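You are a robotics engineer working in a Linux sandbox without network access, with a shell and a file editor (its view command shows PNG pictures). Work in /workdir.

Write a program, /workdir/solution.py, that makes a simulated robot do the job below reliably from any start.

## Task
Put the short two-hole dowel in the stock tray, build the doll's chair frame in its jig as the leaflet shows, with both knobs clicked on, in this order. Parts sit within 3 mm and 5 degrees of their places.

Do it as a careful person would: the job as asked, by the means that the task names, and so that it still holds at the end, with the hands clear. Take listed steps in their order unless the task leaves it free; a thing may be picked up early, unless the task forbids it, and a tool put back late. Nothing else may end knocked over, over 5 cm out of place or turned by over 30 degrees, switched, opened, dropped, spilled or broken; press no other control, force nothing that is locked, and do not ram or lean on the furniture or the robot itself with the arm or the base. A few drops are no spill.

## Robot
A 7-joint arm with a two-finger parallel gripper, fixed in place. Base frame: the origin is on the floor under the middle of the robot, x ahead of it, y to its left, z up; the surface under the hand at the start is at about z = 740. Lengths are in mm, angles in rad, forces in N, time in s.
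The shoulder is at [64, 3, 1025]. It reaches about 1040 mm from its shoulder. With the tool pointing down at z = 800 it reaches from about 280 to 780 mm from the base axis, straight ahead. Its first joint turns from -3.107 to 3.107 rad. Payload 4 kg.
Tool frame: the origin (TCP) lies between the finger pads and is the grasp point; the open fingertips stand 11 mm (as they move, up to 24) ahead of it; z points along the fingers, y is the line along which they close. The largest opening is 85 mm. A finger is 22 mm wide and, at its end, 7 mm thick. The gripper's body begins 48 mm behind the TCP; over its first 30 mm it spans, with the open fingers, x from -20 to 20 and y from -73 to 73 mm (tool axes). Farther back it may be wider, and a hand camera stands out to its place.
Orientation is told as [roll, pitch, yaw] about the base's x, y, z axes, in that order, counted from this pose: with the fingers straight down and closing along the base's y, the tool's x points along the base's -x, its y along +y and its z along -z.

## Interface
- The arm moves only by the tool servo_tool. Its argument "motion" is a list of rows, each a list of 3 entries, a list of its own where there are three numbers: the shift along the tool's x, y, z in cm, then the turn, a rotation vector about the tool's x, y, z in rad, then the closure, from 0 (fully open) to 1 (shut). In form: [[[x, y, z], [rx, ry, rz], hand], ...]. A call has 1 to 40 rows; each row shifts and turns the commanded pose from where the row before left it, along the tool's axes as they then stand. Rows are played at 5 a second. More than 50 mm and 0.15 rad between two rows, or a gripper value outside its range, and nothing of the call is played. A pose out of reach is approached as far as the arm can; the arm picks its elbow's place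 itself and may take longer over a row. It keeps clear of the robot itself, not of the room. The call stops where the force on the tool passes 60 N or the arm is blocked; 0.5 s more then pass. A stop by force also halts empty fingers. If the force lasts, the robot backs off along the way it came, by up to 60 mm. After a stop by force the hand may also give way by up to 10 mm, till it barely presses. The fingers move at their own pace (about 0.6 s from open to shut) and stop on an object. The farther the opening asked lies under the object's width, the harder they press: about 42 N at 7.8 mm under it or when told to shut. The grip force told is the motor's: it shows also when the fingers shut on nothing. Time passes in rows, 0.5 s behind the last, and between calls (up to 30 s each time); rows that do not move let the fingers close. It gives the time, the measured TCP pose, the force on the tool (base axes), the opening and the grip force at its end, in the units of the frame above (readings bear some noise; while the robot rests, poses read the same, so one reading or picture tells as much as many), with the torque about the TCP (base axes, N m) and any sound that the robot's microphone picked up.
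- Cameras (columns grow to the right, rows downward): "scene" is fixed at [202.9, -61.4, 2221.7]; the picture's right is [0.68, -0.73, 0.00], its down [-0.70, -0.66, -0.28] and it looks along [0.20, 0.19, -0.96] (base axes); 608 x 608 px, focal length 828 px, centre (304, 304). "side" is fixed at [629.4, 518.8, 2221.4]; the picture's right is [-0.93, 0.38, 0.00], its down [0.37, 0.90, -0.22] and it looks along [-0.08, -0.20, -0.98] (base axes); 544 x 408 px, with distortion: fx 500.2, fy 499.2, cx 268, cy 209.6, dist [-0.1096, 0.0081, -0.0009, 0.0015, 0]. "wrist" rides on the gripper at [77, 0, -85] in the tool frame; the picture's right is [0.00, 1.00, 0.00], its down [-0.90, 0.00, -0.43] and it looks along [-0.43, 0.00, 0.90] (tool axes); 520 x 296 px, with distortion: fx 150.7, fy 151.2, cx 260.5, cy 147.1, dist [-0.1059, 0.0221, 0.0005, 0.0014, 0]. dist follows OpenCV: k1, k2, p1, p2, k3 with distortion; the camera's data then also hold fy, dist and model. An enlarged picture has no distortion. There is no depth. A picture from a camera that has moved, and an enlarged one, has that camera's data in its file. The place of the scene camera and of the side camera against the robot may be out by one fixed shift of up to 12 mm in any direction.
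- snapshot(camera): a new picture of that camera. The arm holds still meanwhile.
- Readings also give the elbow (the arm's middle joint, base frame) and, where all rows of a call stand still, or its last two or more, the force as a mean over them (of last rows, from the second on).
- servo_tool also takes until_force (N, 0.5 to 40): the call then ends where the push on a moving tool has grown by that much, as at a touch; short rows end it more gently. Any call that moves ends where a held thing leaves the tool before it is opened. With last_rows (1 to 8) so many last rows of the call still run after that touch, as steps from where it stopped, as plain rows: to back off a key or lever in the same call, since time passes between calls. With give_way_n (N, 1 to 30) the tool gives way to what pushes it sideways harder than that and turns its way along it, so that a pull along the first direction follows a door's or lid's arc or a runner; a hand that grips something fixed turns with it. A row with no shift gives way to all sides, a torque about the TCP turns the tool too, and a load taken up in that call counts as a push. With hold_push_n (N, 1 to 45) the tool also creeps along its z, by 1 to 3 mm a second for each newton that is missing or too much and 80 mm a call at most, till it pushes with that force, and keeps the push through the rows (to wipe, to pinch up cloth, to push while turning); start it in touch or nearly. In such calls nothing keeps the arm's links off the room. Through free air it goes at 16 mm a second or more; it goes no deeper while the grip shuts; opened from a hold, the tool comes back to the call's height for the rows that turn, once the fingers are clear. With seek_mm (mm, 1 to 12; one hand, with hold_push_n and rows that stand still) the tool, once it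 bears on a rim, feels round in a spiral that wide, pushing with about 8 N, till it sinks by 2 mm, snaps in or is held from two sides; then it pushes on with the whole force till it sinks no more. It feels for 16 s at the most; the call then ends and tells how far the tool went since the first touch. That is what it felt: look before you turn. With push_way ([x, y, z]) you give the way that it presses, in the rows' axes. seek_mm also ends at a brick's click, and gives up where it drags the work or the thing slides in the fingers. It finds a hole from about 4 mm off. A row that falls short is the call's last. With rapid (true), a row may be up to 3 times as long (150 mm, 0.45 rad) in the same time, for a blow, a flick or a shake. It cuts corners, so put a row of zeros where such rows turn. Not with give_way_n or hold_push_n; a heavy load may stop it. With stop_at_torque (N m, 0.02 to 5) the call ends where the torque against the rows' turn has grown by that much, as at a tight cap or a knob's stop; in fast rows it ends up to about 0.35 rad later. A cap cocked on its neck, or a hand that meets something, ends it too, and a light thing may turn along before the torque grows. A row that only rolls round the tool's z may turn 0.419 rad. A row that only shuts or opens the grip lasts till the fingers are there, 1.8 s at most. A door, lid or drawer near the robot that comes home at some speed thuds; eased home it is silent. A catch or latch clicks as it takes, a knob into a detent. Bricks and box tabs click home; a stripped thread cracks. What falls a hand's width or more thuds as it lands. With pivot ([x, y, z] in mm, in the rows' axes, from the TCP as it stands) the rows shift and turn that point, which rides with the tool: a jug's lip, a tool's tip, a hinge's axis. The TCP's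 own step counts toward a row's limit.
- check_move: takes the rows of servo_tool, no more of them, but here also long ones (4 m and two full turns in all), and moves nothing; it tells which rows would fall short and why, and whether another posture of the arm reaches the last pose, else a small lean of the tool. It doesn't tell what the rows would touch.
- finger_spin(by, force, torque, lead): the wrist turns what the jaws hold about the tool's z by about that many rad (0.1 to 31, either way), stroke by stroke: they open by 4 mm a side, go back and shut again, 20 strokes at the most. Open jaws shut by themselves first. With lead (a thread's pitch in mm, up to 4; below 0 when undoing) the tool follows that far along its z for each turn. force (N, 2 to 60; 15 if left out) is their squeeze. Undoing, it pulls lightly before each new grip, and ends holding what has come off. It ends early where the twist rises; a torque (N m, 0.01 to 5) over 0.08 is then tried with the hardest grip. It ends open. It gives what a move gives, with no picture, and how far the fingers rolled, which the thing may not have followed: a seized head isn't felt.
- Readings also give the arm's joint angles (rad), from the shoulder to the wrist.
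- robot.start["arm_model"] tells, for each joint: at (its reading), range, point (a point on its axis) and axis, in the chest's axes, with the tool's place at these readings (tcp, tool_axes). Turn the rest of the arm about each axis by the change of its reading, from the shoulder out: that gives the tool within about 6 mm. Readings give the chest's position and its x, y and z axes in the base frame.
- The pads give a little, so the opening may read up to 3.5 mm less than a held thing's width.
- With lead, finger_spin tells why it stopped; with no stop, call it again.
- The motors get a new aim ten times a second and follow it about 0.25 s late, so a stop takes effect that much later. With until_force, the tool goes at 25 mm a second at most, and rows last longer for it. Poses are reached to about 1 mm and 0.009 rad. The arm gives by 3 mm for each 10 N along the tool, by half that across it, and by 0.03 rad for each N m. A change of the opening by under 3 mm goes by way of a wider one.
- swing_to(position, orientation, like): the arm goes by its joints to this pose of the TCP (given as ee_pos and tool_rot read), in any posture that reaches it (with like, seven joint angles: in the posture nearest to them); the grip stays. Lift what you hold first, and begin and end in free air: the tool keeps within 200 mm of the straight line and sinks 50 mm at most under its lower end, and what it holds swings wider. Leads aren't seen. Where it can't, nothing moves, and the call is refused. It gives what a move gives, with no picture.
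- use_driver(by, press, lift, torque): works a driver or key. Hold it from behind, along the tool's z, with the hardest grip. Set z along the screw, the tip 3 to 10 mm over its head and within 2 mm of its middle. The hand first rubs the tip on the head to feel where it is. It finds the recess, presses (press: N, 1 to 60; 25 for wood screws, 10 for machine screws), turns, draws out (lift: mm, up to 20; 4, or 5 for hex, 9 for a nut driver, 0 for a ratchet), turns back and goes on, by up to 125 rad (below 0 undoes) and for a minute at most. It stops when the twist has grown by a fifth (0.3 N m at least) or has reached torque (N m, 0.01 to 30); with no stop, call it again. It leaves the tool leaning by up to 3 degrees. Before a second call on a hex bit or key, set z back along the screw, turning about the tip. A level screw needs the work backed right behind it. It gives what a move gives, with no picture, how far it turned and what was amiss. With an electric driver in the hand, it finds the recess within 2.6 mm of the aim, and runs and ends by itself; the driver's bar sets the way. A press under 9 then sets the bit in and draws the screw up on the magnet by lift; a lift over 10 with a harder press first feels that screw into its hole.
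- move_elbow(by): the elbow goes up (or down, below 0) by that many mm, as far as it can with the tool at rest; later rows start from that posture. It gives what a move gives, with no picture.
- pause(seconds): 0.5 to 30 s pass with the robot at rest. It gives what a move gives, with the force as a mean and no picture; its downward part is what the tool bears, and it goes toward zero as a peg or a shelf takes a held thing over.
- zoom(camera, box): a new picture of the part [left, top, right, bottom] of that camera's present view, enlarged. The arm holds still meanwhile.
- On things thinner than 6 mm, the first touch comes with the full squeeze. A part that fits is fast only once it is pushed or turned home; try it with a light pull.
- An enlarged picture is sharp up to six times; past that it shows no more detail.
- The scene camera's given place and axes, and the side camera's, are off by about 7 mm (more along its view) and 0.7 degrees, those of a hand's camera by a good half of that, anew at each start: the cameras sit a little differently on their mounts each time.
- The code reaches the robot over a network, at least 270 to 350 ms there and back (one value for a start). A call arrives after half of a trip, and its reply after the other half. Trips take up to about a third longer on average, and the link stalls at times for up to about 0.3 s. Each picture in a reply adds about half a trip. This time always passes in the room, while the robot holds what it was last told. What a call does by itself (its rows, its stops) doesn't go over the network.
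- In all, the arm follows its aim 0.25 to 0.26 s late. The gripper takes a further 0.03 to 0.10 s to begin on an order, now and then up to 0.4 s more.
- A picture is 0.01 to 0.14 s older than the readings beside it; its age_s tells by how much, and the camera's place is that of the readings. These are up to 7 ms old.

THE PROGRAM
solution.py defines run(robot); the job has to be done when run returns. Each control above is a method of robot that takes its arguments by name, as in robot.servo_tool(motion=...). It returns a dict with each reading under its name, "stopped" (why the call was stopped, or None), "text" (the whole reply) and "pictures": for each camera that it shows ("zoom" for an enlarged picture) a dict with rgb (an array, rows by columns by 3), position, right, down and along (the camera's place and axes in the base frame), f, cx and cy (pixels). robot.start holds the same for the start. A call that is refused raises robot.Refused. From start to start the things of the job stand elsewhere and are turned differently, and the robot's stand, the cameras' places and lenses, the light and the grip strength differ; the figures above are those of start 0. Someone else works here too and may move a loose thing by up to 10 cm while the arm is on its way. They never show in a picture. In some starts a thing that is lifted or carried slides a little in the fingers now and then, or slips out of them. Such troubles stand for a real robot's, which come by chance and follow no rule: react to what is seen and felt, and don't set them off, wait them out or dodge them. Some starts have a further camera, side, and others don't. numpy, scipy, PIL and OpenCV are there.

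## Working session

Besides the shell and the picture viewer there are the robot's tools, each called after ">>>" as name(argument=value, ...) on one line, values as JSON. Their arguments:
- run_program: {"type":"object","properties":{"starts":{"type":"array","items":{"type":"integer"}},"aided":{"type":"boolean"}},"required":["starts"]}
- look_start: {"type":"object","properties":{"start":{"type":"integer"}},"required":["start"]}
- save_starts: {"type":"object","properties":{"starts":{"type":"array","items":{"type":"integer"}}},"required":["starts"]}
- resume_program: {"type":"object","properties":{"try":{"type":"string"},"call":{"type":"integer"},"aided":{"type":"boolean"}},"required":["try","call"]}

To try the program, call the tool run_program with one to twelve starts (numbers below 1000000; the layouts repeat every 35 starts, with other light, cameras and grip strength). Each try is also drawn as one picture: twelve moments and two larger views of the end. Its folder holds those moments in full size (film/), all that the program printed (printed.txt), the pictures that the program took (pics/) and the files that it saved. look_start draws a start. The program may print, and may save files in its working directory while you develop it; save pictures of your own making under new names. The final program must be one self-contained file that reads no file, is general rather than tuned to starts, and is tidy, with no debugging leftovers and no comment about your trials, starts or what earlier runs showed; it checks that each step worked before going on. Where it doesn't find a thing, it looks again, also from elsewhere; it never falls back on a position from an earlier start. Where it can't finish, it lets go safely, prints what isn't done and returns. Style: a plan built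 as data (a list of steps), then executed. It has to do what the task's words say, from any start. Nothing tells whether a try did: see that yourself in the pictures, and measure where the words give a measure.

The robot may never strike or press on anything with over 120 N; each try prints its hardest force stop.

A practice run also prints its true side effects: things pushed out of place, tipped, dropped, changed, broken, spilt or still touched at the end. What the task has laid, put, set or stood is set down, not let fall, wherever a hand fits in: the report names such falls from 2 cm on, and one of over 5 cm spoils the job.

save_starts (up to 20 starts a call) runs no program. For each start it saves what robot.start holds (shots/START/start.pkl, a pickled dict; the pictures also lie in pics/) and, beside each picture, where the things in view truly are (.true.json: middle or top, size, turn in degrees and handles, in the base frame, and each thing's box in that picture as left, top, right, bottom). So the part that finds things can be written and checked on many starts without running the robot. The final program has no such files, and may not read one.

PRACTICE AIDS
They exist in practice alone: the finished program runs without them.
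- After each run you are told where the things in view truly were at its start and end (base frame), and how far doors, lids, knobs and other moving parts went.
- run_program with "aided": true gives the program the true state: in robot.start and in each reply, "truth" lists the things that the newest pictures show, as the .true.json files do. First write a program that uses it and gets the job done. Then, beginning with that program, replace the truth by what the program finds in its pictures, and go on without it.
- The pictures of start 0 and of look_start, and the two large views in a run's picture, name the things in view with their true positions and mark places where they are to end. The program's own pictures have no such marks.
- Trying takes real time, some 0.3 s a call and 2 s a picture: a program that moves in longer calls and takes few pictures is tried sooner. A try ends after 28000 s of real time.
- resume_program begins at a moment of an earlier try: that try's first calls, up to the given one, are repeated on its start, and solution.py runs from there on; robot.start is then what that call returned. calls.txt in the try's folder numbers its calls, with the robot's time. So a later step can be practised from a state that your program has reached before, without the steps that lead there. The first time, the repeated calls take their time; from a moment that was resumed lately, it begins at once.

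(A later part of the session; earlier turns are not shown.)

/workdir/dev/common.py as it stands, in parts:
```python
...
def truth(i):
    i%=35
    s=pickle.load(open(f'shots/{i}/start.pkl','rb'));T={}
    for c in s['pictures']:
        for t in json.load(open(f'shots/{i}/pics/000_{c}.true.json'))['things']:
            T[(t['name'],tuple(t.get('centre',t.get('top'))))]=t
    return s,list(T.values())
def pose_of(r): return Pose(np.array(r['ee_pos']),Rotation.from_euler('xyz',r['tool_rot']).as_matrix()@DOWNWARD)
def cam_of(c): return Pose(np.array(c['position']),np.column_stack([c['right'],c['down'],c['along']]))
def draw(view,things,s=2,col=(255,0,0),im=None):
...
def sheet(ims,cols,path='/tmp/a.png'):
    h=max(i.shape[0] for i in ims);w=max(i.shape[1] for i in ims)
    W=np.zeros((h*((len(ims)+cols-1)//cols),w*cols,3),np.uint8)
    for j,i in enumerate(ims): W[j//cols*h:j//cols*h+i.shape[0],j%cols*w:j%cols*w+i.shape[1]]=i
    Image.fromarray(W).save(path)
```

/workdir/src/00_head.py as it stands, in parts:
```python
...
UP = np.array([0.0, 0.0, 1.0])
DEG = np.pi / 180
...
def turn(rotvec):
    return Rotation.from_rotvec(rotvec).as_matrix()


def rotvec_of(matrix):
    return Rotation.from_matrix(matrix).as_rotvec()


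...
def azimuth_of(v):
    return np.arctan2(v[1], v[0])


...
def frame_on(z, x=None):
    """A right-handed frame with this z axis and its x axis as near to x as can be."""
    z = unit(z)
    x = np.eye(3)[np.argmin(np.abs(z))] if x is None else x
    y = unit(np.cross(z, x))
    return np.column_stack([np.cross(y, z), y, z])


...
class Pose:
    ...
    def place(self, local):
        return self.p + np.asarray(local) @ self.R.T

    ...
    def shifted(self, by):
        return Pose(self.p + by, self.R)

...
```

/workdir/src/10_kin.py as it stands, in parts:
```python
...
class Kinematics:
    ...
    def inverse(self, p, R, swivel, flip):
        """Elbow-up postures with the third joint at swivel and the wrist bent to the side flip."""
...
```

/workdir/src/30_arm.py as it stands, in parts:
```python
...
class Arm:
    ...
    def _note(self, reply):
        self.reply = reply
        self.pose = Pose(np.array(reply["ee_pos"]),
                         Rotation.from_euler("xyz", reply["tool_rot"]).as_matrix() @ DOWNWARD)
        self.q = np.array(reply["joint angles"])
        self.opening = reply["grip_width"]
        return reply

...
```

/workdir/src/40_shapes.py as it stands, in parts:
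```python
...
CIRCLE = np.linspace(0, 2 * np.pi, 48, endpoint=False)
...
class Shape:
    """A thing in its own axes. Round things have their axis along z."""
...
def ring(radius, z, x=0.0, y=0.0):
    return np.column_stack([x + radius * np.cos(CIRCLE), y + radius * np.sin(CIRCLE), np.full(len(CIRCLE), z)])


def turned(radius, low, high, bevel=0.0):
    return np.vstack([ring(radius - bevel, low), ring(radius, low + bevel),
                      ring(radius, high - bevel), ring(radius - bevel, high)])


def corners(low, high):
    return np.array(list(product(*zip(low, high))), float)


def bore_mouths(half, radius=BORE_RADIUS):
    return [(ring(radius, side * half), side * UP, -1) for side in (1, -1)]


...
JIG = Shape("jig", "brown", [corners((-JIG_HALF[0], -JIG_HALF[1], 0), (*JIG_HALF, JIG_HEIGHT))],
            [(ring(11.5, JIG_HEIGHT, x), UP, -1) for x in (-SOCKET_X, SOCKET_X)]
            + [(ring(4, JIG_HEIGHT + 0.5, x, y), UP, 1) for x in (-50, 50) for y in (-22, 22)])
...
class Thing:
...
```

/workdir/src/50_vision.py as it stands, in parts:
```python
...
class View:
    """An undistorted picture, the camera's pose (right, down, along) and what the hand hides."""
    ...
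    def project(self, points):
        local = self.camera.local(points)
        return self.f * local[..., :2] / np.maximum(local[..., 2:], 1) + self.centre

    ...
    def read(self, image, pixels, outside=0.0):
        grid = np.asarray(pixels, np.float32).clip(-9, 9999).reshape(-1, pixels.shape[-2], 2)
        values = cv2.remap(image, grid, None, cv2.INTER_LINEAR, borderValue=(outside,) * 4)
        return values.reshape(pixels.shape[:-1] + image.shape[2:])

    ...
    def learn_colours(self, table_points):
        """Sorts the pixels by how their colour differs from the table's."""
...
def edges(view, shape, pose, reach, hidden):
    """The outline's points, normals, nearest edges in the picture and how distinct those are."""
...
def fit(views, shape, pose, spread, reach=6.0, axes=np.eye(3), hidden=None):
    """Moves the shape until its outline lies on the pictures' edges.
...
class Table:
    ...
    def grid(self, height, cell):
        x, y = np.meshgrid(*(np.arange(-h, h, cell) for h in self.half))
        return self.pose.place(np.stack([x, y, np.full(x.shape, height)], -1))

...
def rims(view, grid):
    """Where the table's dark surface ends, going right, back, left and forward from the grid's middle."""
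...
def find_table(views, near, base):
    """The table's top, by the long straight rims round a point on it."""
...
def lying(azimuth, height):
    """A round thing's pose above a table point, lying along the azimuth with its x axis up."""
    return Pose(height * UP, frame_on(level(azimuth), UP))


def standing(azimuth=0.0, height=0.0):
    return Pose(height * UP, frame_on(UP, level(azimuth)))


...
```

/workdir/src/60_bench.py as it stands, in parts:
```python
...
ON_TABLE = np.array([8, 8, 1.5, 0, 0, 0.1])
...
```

View /tmp/a.png

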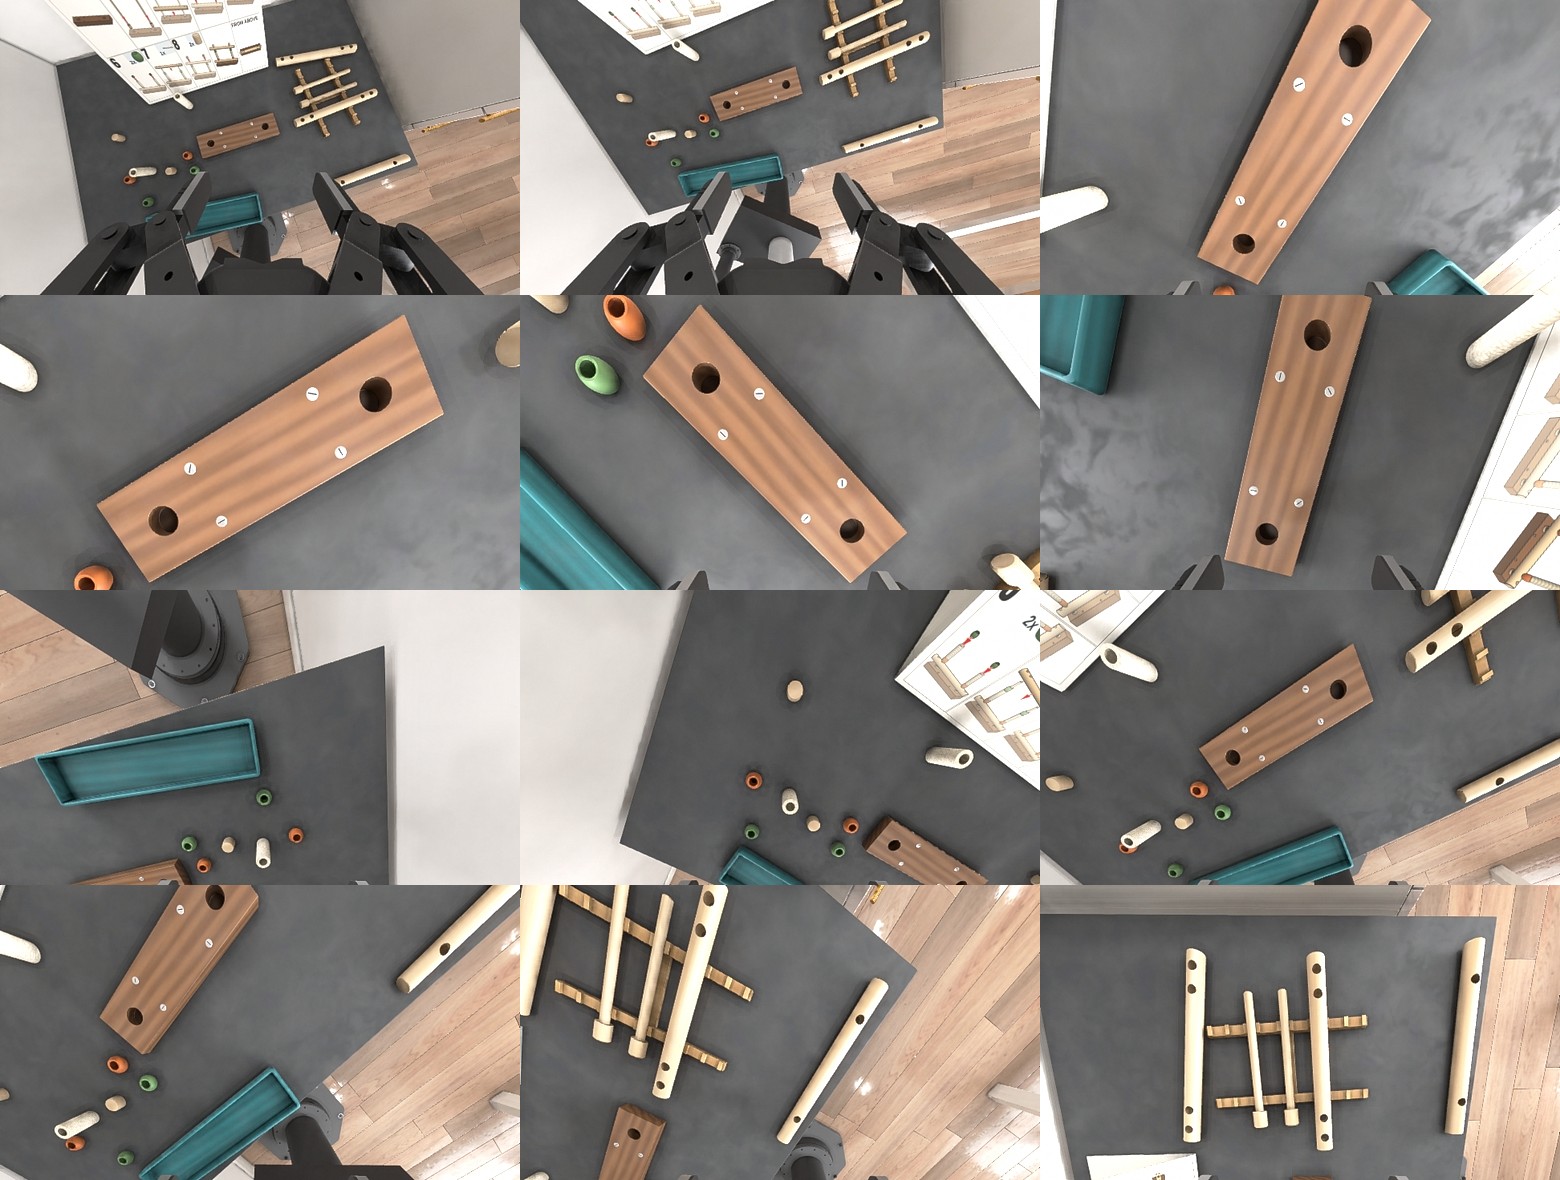

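View /tmp/b.png

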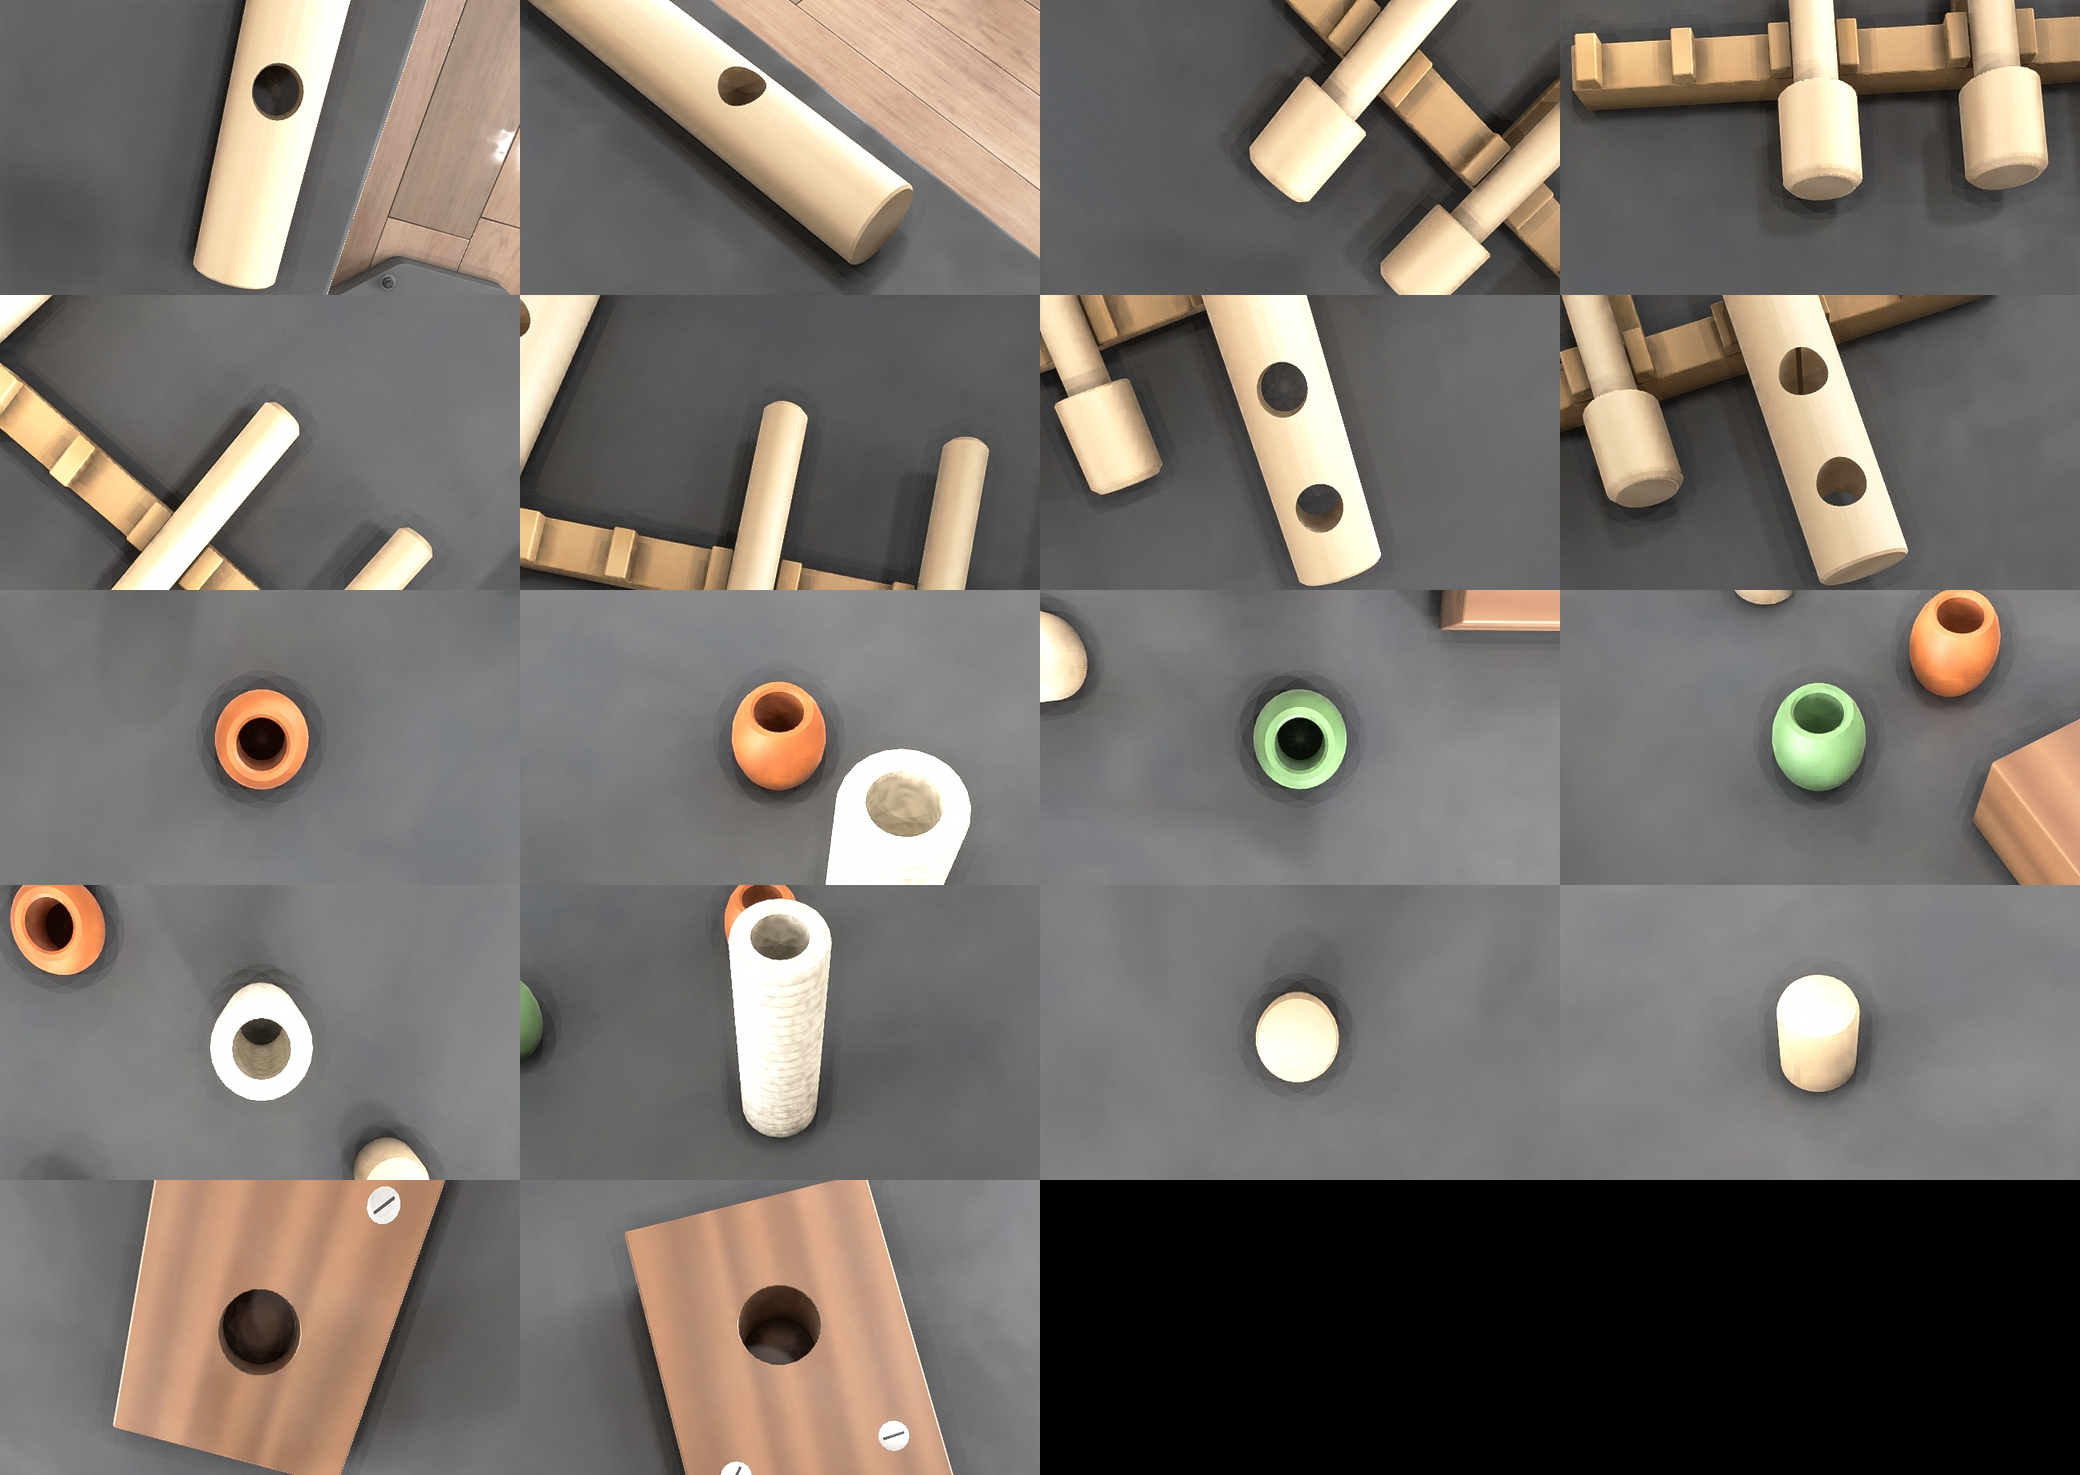

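```bash
cd /workdir && cat > dev/geom.py <<'E'
exec(open('/workdir/dev/common.py').read())
st,REC,_=pickle.load(open('runs/009_start0/rec.pkl','rb'))
lens=st['pictures']['wrist']
m0=pose_of(st).inverse()@Pose(lens['position'],frame_on(lens['along'],lens['right']))
V=[View(z,pose_of(r)@m0,pose_of(r),r['grip_width']) for r,z in REC]
def pfit(views,mk,x0,pose,free,mount,freemount=False,reach=(4,2,1,0.7,0.5,0.5)):
    x0=np.array(x0,float);n=len(x0);free=np.array(free,float)
    x=np.concatenate([x0,np.zeros(12)])
    def un(x):
        return mk(*x[:n]),Pose(pose.p+x[n:n+3]*free[:3],turn(x[n+3:n+6]*free[3:])@pose.R),(mount@Pose(x[n+6:n+9],turn(x[n+9:])) if freemount else mount)
    for w in reach:
        sh,P,m=un(x);obs=[]
        for v in views:
            v.camera=v.tool@m
            pts,nor,tg,di=edges(v,sh,P,w,v.hidden)
            allp=np.vstack(sh.hulls+[c for c,_,_ in sh.marks])
            idx=np.linalg.norm(pts[:,None]-allp,axis=2).argmin(1)
            obs.append((pts,allp[idx],idx,nor,tg,di))
        def res(x):
            sh,P,m=un(x);allp=np.vstack(sh.hulls+[c for c,_,_ in sh.marks]);r=[]
            for v,(pts,a0,idx,nor,tg,di) in zip(views,obs):
                v.camera=v.tool@m
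                r.append(di*np.sum(nor*(tg-v.project(P.place(pts+allp[idx]-a0))),1))
            return np.concatenate(r+[1e-3*(x[:n]-x0),1e-3*x[n:]])
        s=least_squares(res,x,loss='cauchy',f_scale=0.4,x_scale='jac');x=s.x
    print(x[:n],un(x)[1].p,'med',np.median(abs(s.fun)).round(2))
    return un(x)
def mkjig(hx,hy,h,sr,sx,kr,kh,kx,ky):
    return Shape('jig','brown',[corners((-hx,-hy,0),(hx,hy,h))],[(ring(sr,h,x),UP,-1) for x in(-sx,sx)]+[(ring(kr,h+kh,x,y),UP,1) for x in(-kx,kx) for y in(-ky,ky)])
m=m0.shifted(np.array([-2.98,-.81,7.62]))
for v in V: v.camera=v.tool@m
J=standing(-45*DEG).shifted([530,318.5,740])
J=max((fit([V[3]],JIG,standing(a*DEG).shifted([530,318.5,740]),ON_TABLE) for a in range(-54,-30,3)),key=lambda f:f.support).pose
sh,J,m=pfit(V[2:6]+V[28:30]+[V[8],V[9]],mkjig,[125,35,25,11.5,87.5,4,.5,50,22],J,[1,1,1,0,0,1],m,True)
print(m.p-m0.p,rotvec_of(m0.R.T@m.R)/DEG,azimuth_of(J.R[:,0])/DEG)
for v in V: v.camera=v.tool@m
ims=[draw(v,[Thing(sh,J)]) for v in (V[3],V[29])]
def mkrail(r,h,b,br,x1,x2):
    y,z=br*np.cos(CIRCLE),br*np.sin(CIRCLE)
    return Shape('r','pale',[turned(r,-h,h,b)],[(np.column_stack([s*np.sqrt(r*r-y*y),y,z+e*p]),np.array([s,0,0]),-1) for p in(x1,x2) for e in(1,-1) for s in(1,-1)])
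P=lying(-41*DEG,0).shifted([751,84,765])
sh,P,_=pfit([V[18],V[19],V[10],V[11]],mkrail,[12.5,140,1,7,87.5,118.5],P,[1]*6,m,reach=(2,1,.7,.5,.5));ims+=[draw(v,[Thing(sh,P)]) for v in V[18:20]]
P=lying(136*DEG,0).shifted([610,-92,753])
sh,P,_=pfit([V[12],V[13],V[10],V[11]],lambda r,h,b,br,x1:mkrail(r,h,b,br,x1,x1),[12.5,140,1,7,87.5],P,[1]*6,m,reach=(2,1,.7,.5,.5))
def mkrod(r,h,b,kr,kh,kb): return Shape('r','pale',[turned(kr,-h,kh-h,kb),turned(r,kh-h,h,b)])
for c in ([786,121,758],[820,159,758]):
    P=lying(-41*DEG,0).shifted(c)
    sh,P,_=pfit(V[14:18]+[V[10],V[11]],mkrod,[6.5,101,1.5,11,24,1.5],P,[1]*6,m,reach=(2,1,.7,.5,.5))
ims+=[draw(v,[Thing(sh,P)]) for v in (V[15],V[17])]
def mkbead(r,h,e,br):
    zs=np.linspace(-1,1,17)
    return Shape('b','orange',[np.vstack([ring(r-(r-e)*z*z,z*h) for z in zs])],bore_mouths(h,br))
for c,vs in (([256,552,751],V[20:22]),([371,389,751],V[22:24])):
    sh,P,_=pfit(vs,mkbead,[13,11,9,7],standing().shifted(c),[1,1,1,0,0,0],m,reach=(2,1,.7,.5,.5))
ims+=[draw(v,[Thing(sh,P)]) for v in vs]
sh,P,_=pfit(V[24:26],lambda r,h,b,br:Shape('s','pale',[turned(r,-h,h,b)],bore_mouths(h,br)),[12,34,.5,7],standing().shifted([305,511,774]),[1,1,1,0,0,0],m,reach=(2,1,.7,.5,.5))
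ims+=[draw(V[25],[Thing(sh,P)])]
sh,P,_=pfit(V[26:28],lambda r,h,b:Shape('s','pale',[turned(r,-h,h,b)]),[11,12,.5],standing().shifted([349,655,752]),[1,1,1,0,0,0],m,reach=(2,1,.7,.5,.5))
ims+=[draw(V[27],[Thing(sh,P)])]
sheet([cv2.resize(i,None,fx=.75,fy=.75,interpolation=cv2.INTER_AREA) for i in ims],2)
pickle.dump(((m.p,m.R),(J.p,J.R)),open('/tmp/m0.pkl','wb'))
E
python dev/geom.py
```

```text
[125.34  35.15  23.43  11.29  88.44   4.26   0.04  50.25  22.19] [530.02 318.45 741.46] med 0.12
[-2.92 -0.51  6.2 ] [-0.13  0.17 -0.28] -44.936905238879234
[ 12.77 139.72   0.66   6.46  87.96 118.86] [750.55  84.13 764.93] med 0.17
[ 12.76 139.97   0.68   6.42  88.05] [610.09 -92.25 752.6 ] med 0.17
[  6.31 100.76   2.08  11.1   25.94   1.06] [786.58 120.61 758.03] med 0.13
[  6.43 100.77   2.06  11.33  25.92   1.19] [819.94 159.03 758.07] med 0.19
[13.05 10.15  9.9   6.62] [255.52 552.09 751.01] med 0.29
[13.02 10.14  9.88  6.63] [370.62 388.97 750.88] med 0.23
[11.98 33.82  0.52  6.81] [305.05 510.62 773.73] med 0.3
[10.93 12.78  2.04] [348.44 654.44 751.29] med 0.23/workdir/dev/geom.py:40: RuntimeWarning: invalid value encountered in sqrt
  return Shape('r','pale',[turned(r,-h,h,b)],[(np.column_stack([s*np.sqrt(r*r-y*y),y,z+e*p]),np.array([s,0,0]),-1) for p in(x1,x2) for e in(1,-1) for s in(1,-1)])
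```

View /tmp/a.png

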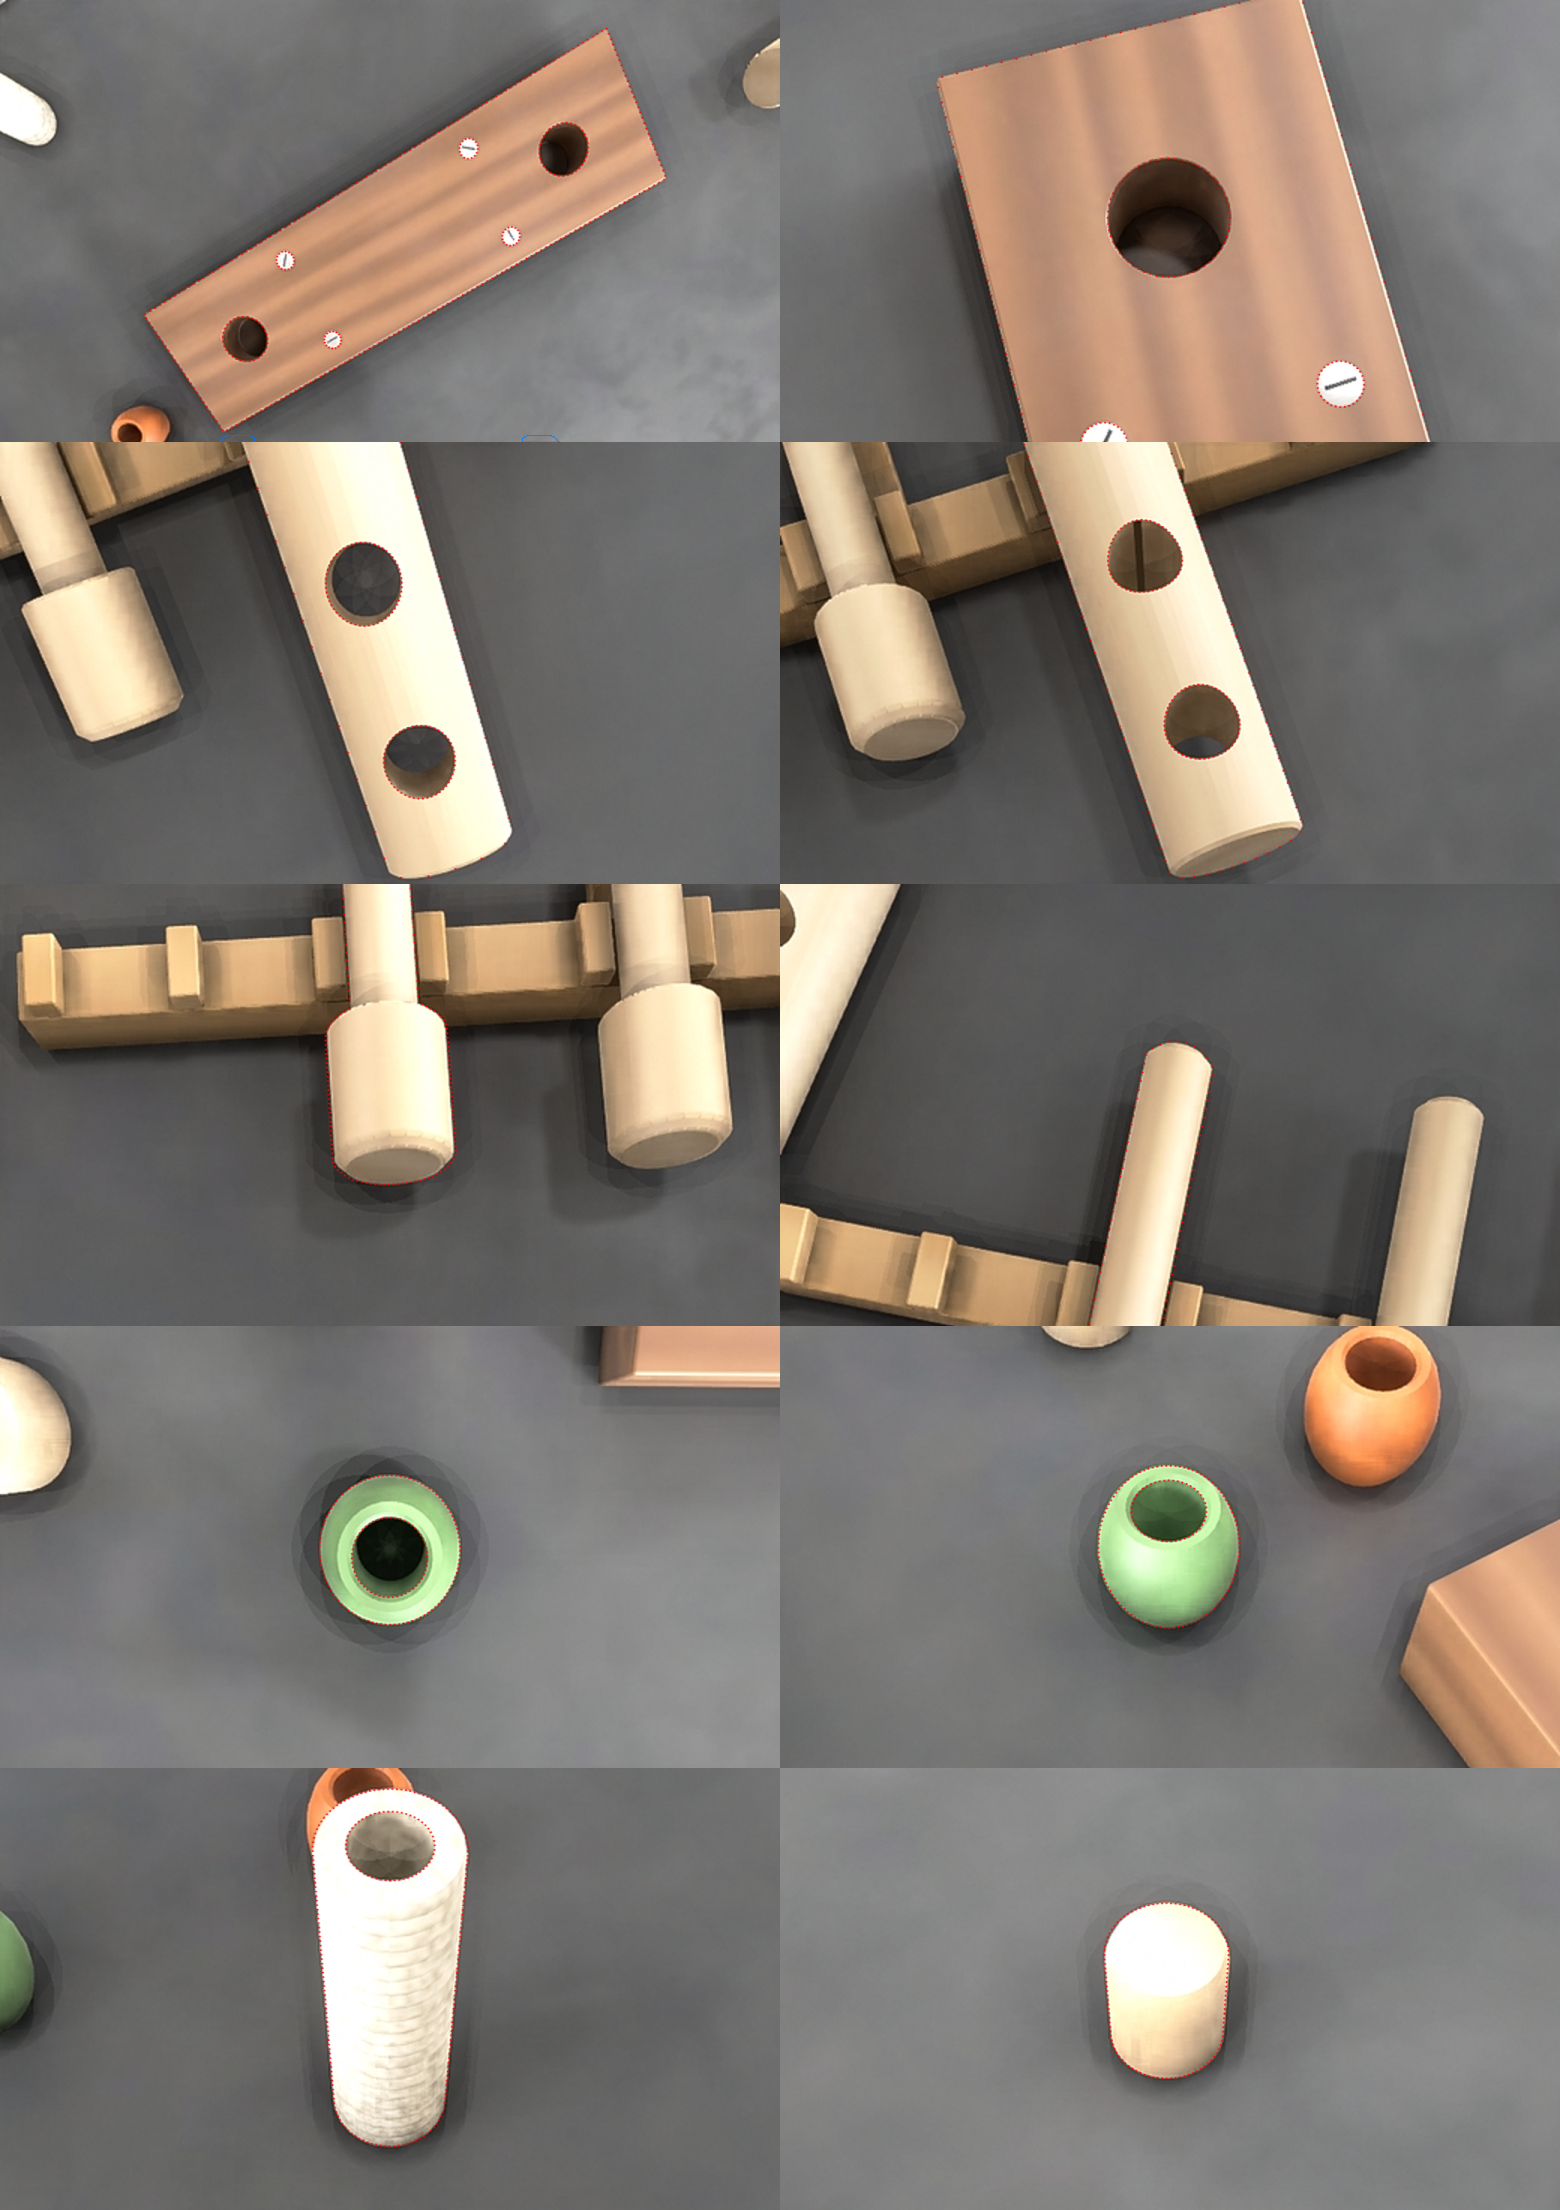

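```bash
cd /workdir
cat > /tmp/t.py <<'E'
exec(open('/workdir/dev/common.py').read())
ims=[]
for f in ('009_start0','009_start20'):
    st,REC,_=pickle.load(open(f'runs/{f}/rec.pkl','rb'))
    lens=st['pictures']['wrist']
    m0=pose_of(st).inverse()@Pose(lens['position'],frame_on(lens['along'],lens['right']))
    V=[View(z,pose_of(r)@m0,pose_of(r),r['grip_width']) for r,z in REC[:2]]
    sc=st['pictures']['scene'];eye,along=sc['position'],sc['along'];near=eye+along*(740-eye[2])/along[2]
    for v in V: v.learn_colours(Table(Pose(near, np.eye(3)), np.array([220, 220])).grid(0, 10))
    T=find_table(V,near,np.array([64,3,1025.]));print(T.pose.p,T.half*2,azimuth_of(T.pose.R[:,0])/DEG)
    A=Table(Pose(near,T.pose.R),np.array([900.001]*2));g=A.grid(0,5.)
    pr=np.max([list(rims(v,g)) for v in V],axis=0).sum(1)
    for k in range(4): print(k,[(int(i*5),int(pr[k,i])) for i in np.flatnonzero((pr[k]==ndimage.maximum_filter1d(pr[k],9))&(pr[k]>8))])
    for v in V:
        ims.append(v.read(v.rgb,v.project(g))[::-1]); ims.append(np.uint8(255*np.dstack([v.read(v.colours[c],v.project(g))[::-1] for c in('brown','pale','dark')])))
    if '20' in f: sheet([z['rgb'] for r,z in REC],3,'/tmp/b.png')
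sheet(ims,4)
E
python /tmp/t.py
```

```text
[504.62 296.07 740.  ] [1080.  480.] -44.26029723578906
0 [(0, 8), (140, 16), (200, 16), (310, 17), (480, 76)]
1 [(40, 79), (90, 18), (125, 8), (160, 20), (235, 20), (275, 85), (510, 37)]
2 [(50, 22), (160, 13), (220, 9), (275, 10), (585, 130)]
3 [(70, 45), (145, 53), (190, 101)]
[660.78 -57.96 740.  ] [1085.  550.] -89.15163594125198
0 [(0, 27), (65, 9), (155, 8), (290, 8), (380, 19), (490, 15), (675, 92)]
1 [(35, 19), (70, 13), (160, 33), (185, 32), (320, 10), (420, 73)]
2 [(130, 20), (395, 141)]
3 [(0, 11), (60, 54), (115, 76), (270, 34), (340, 39)]
```

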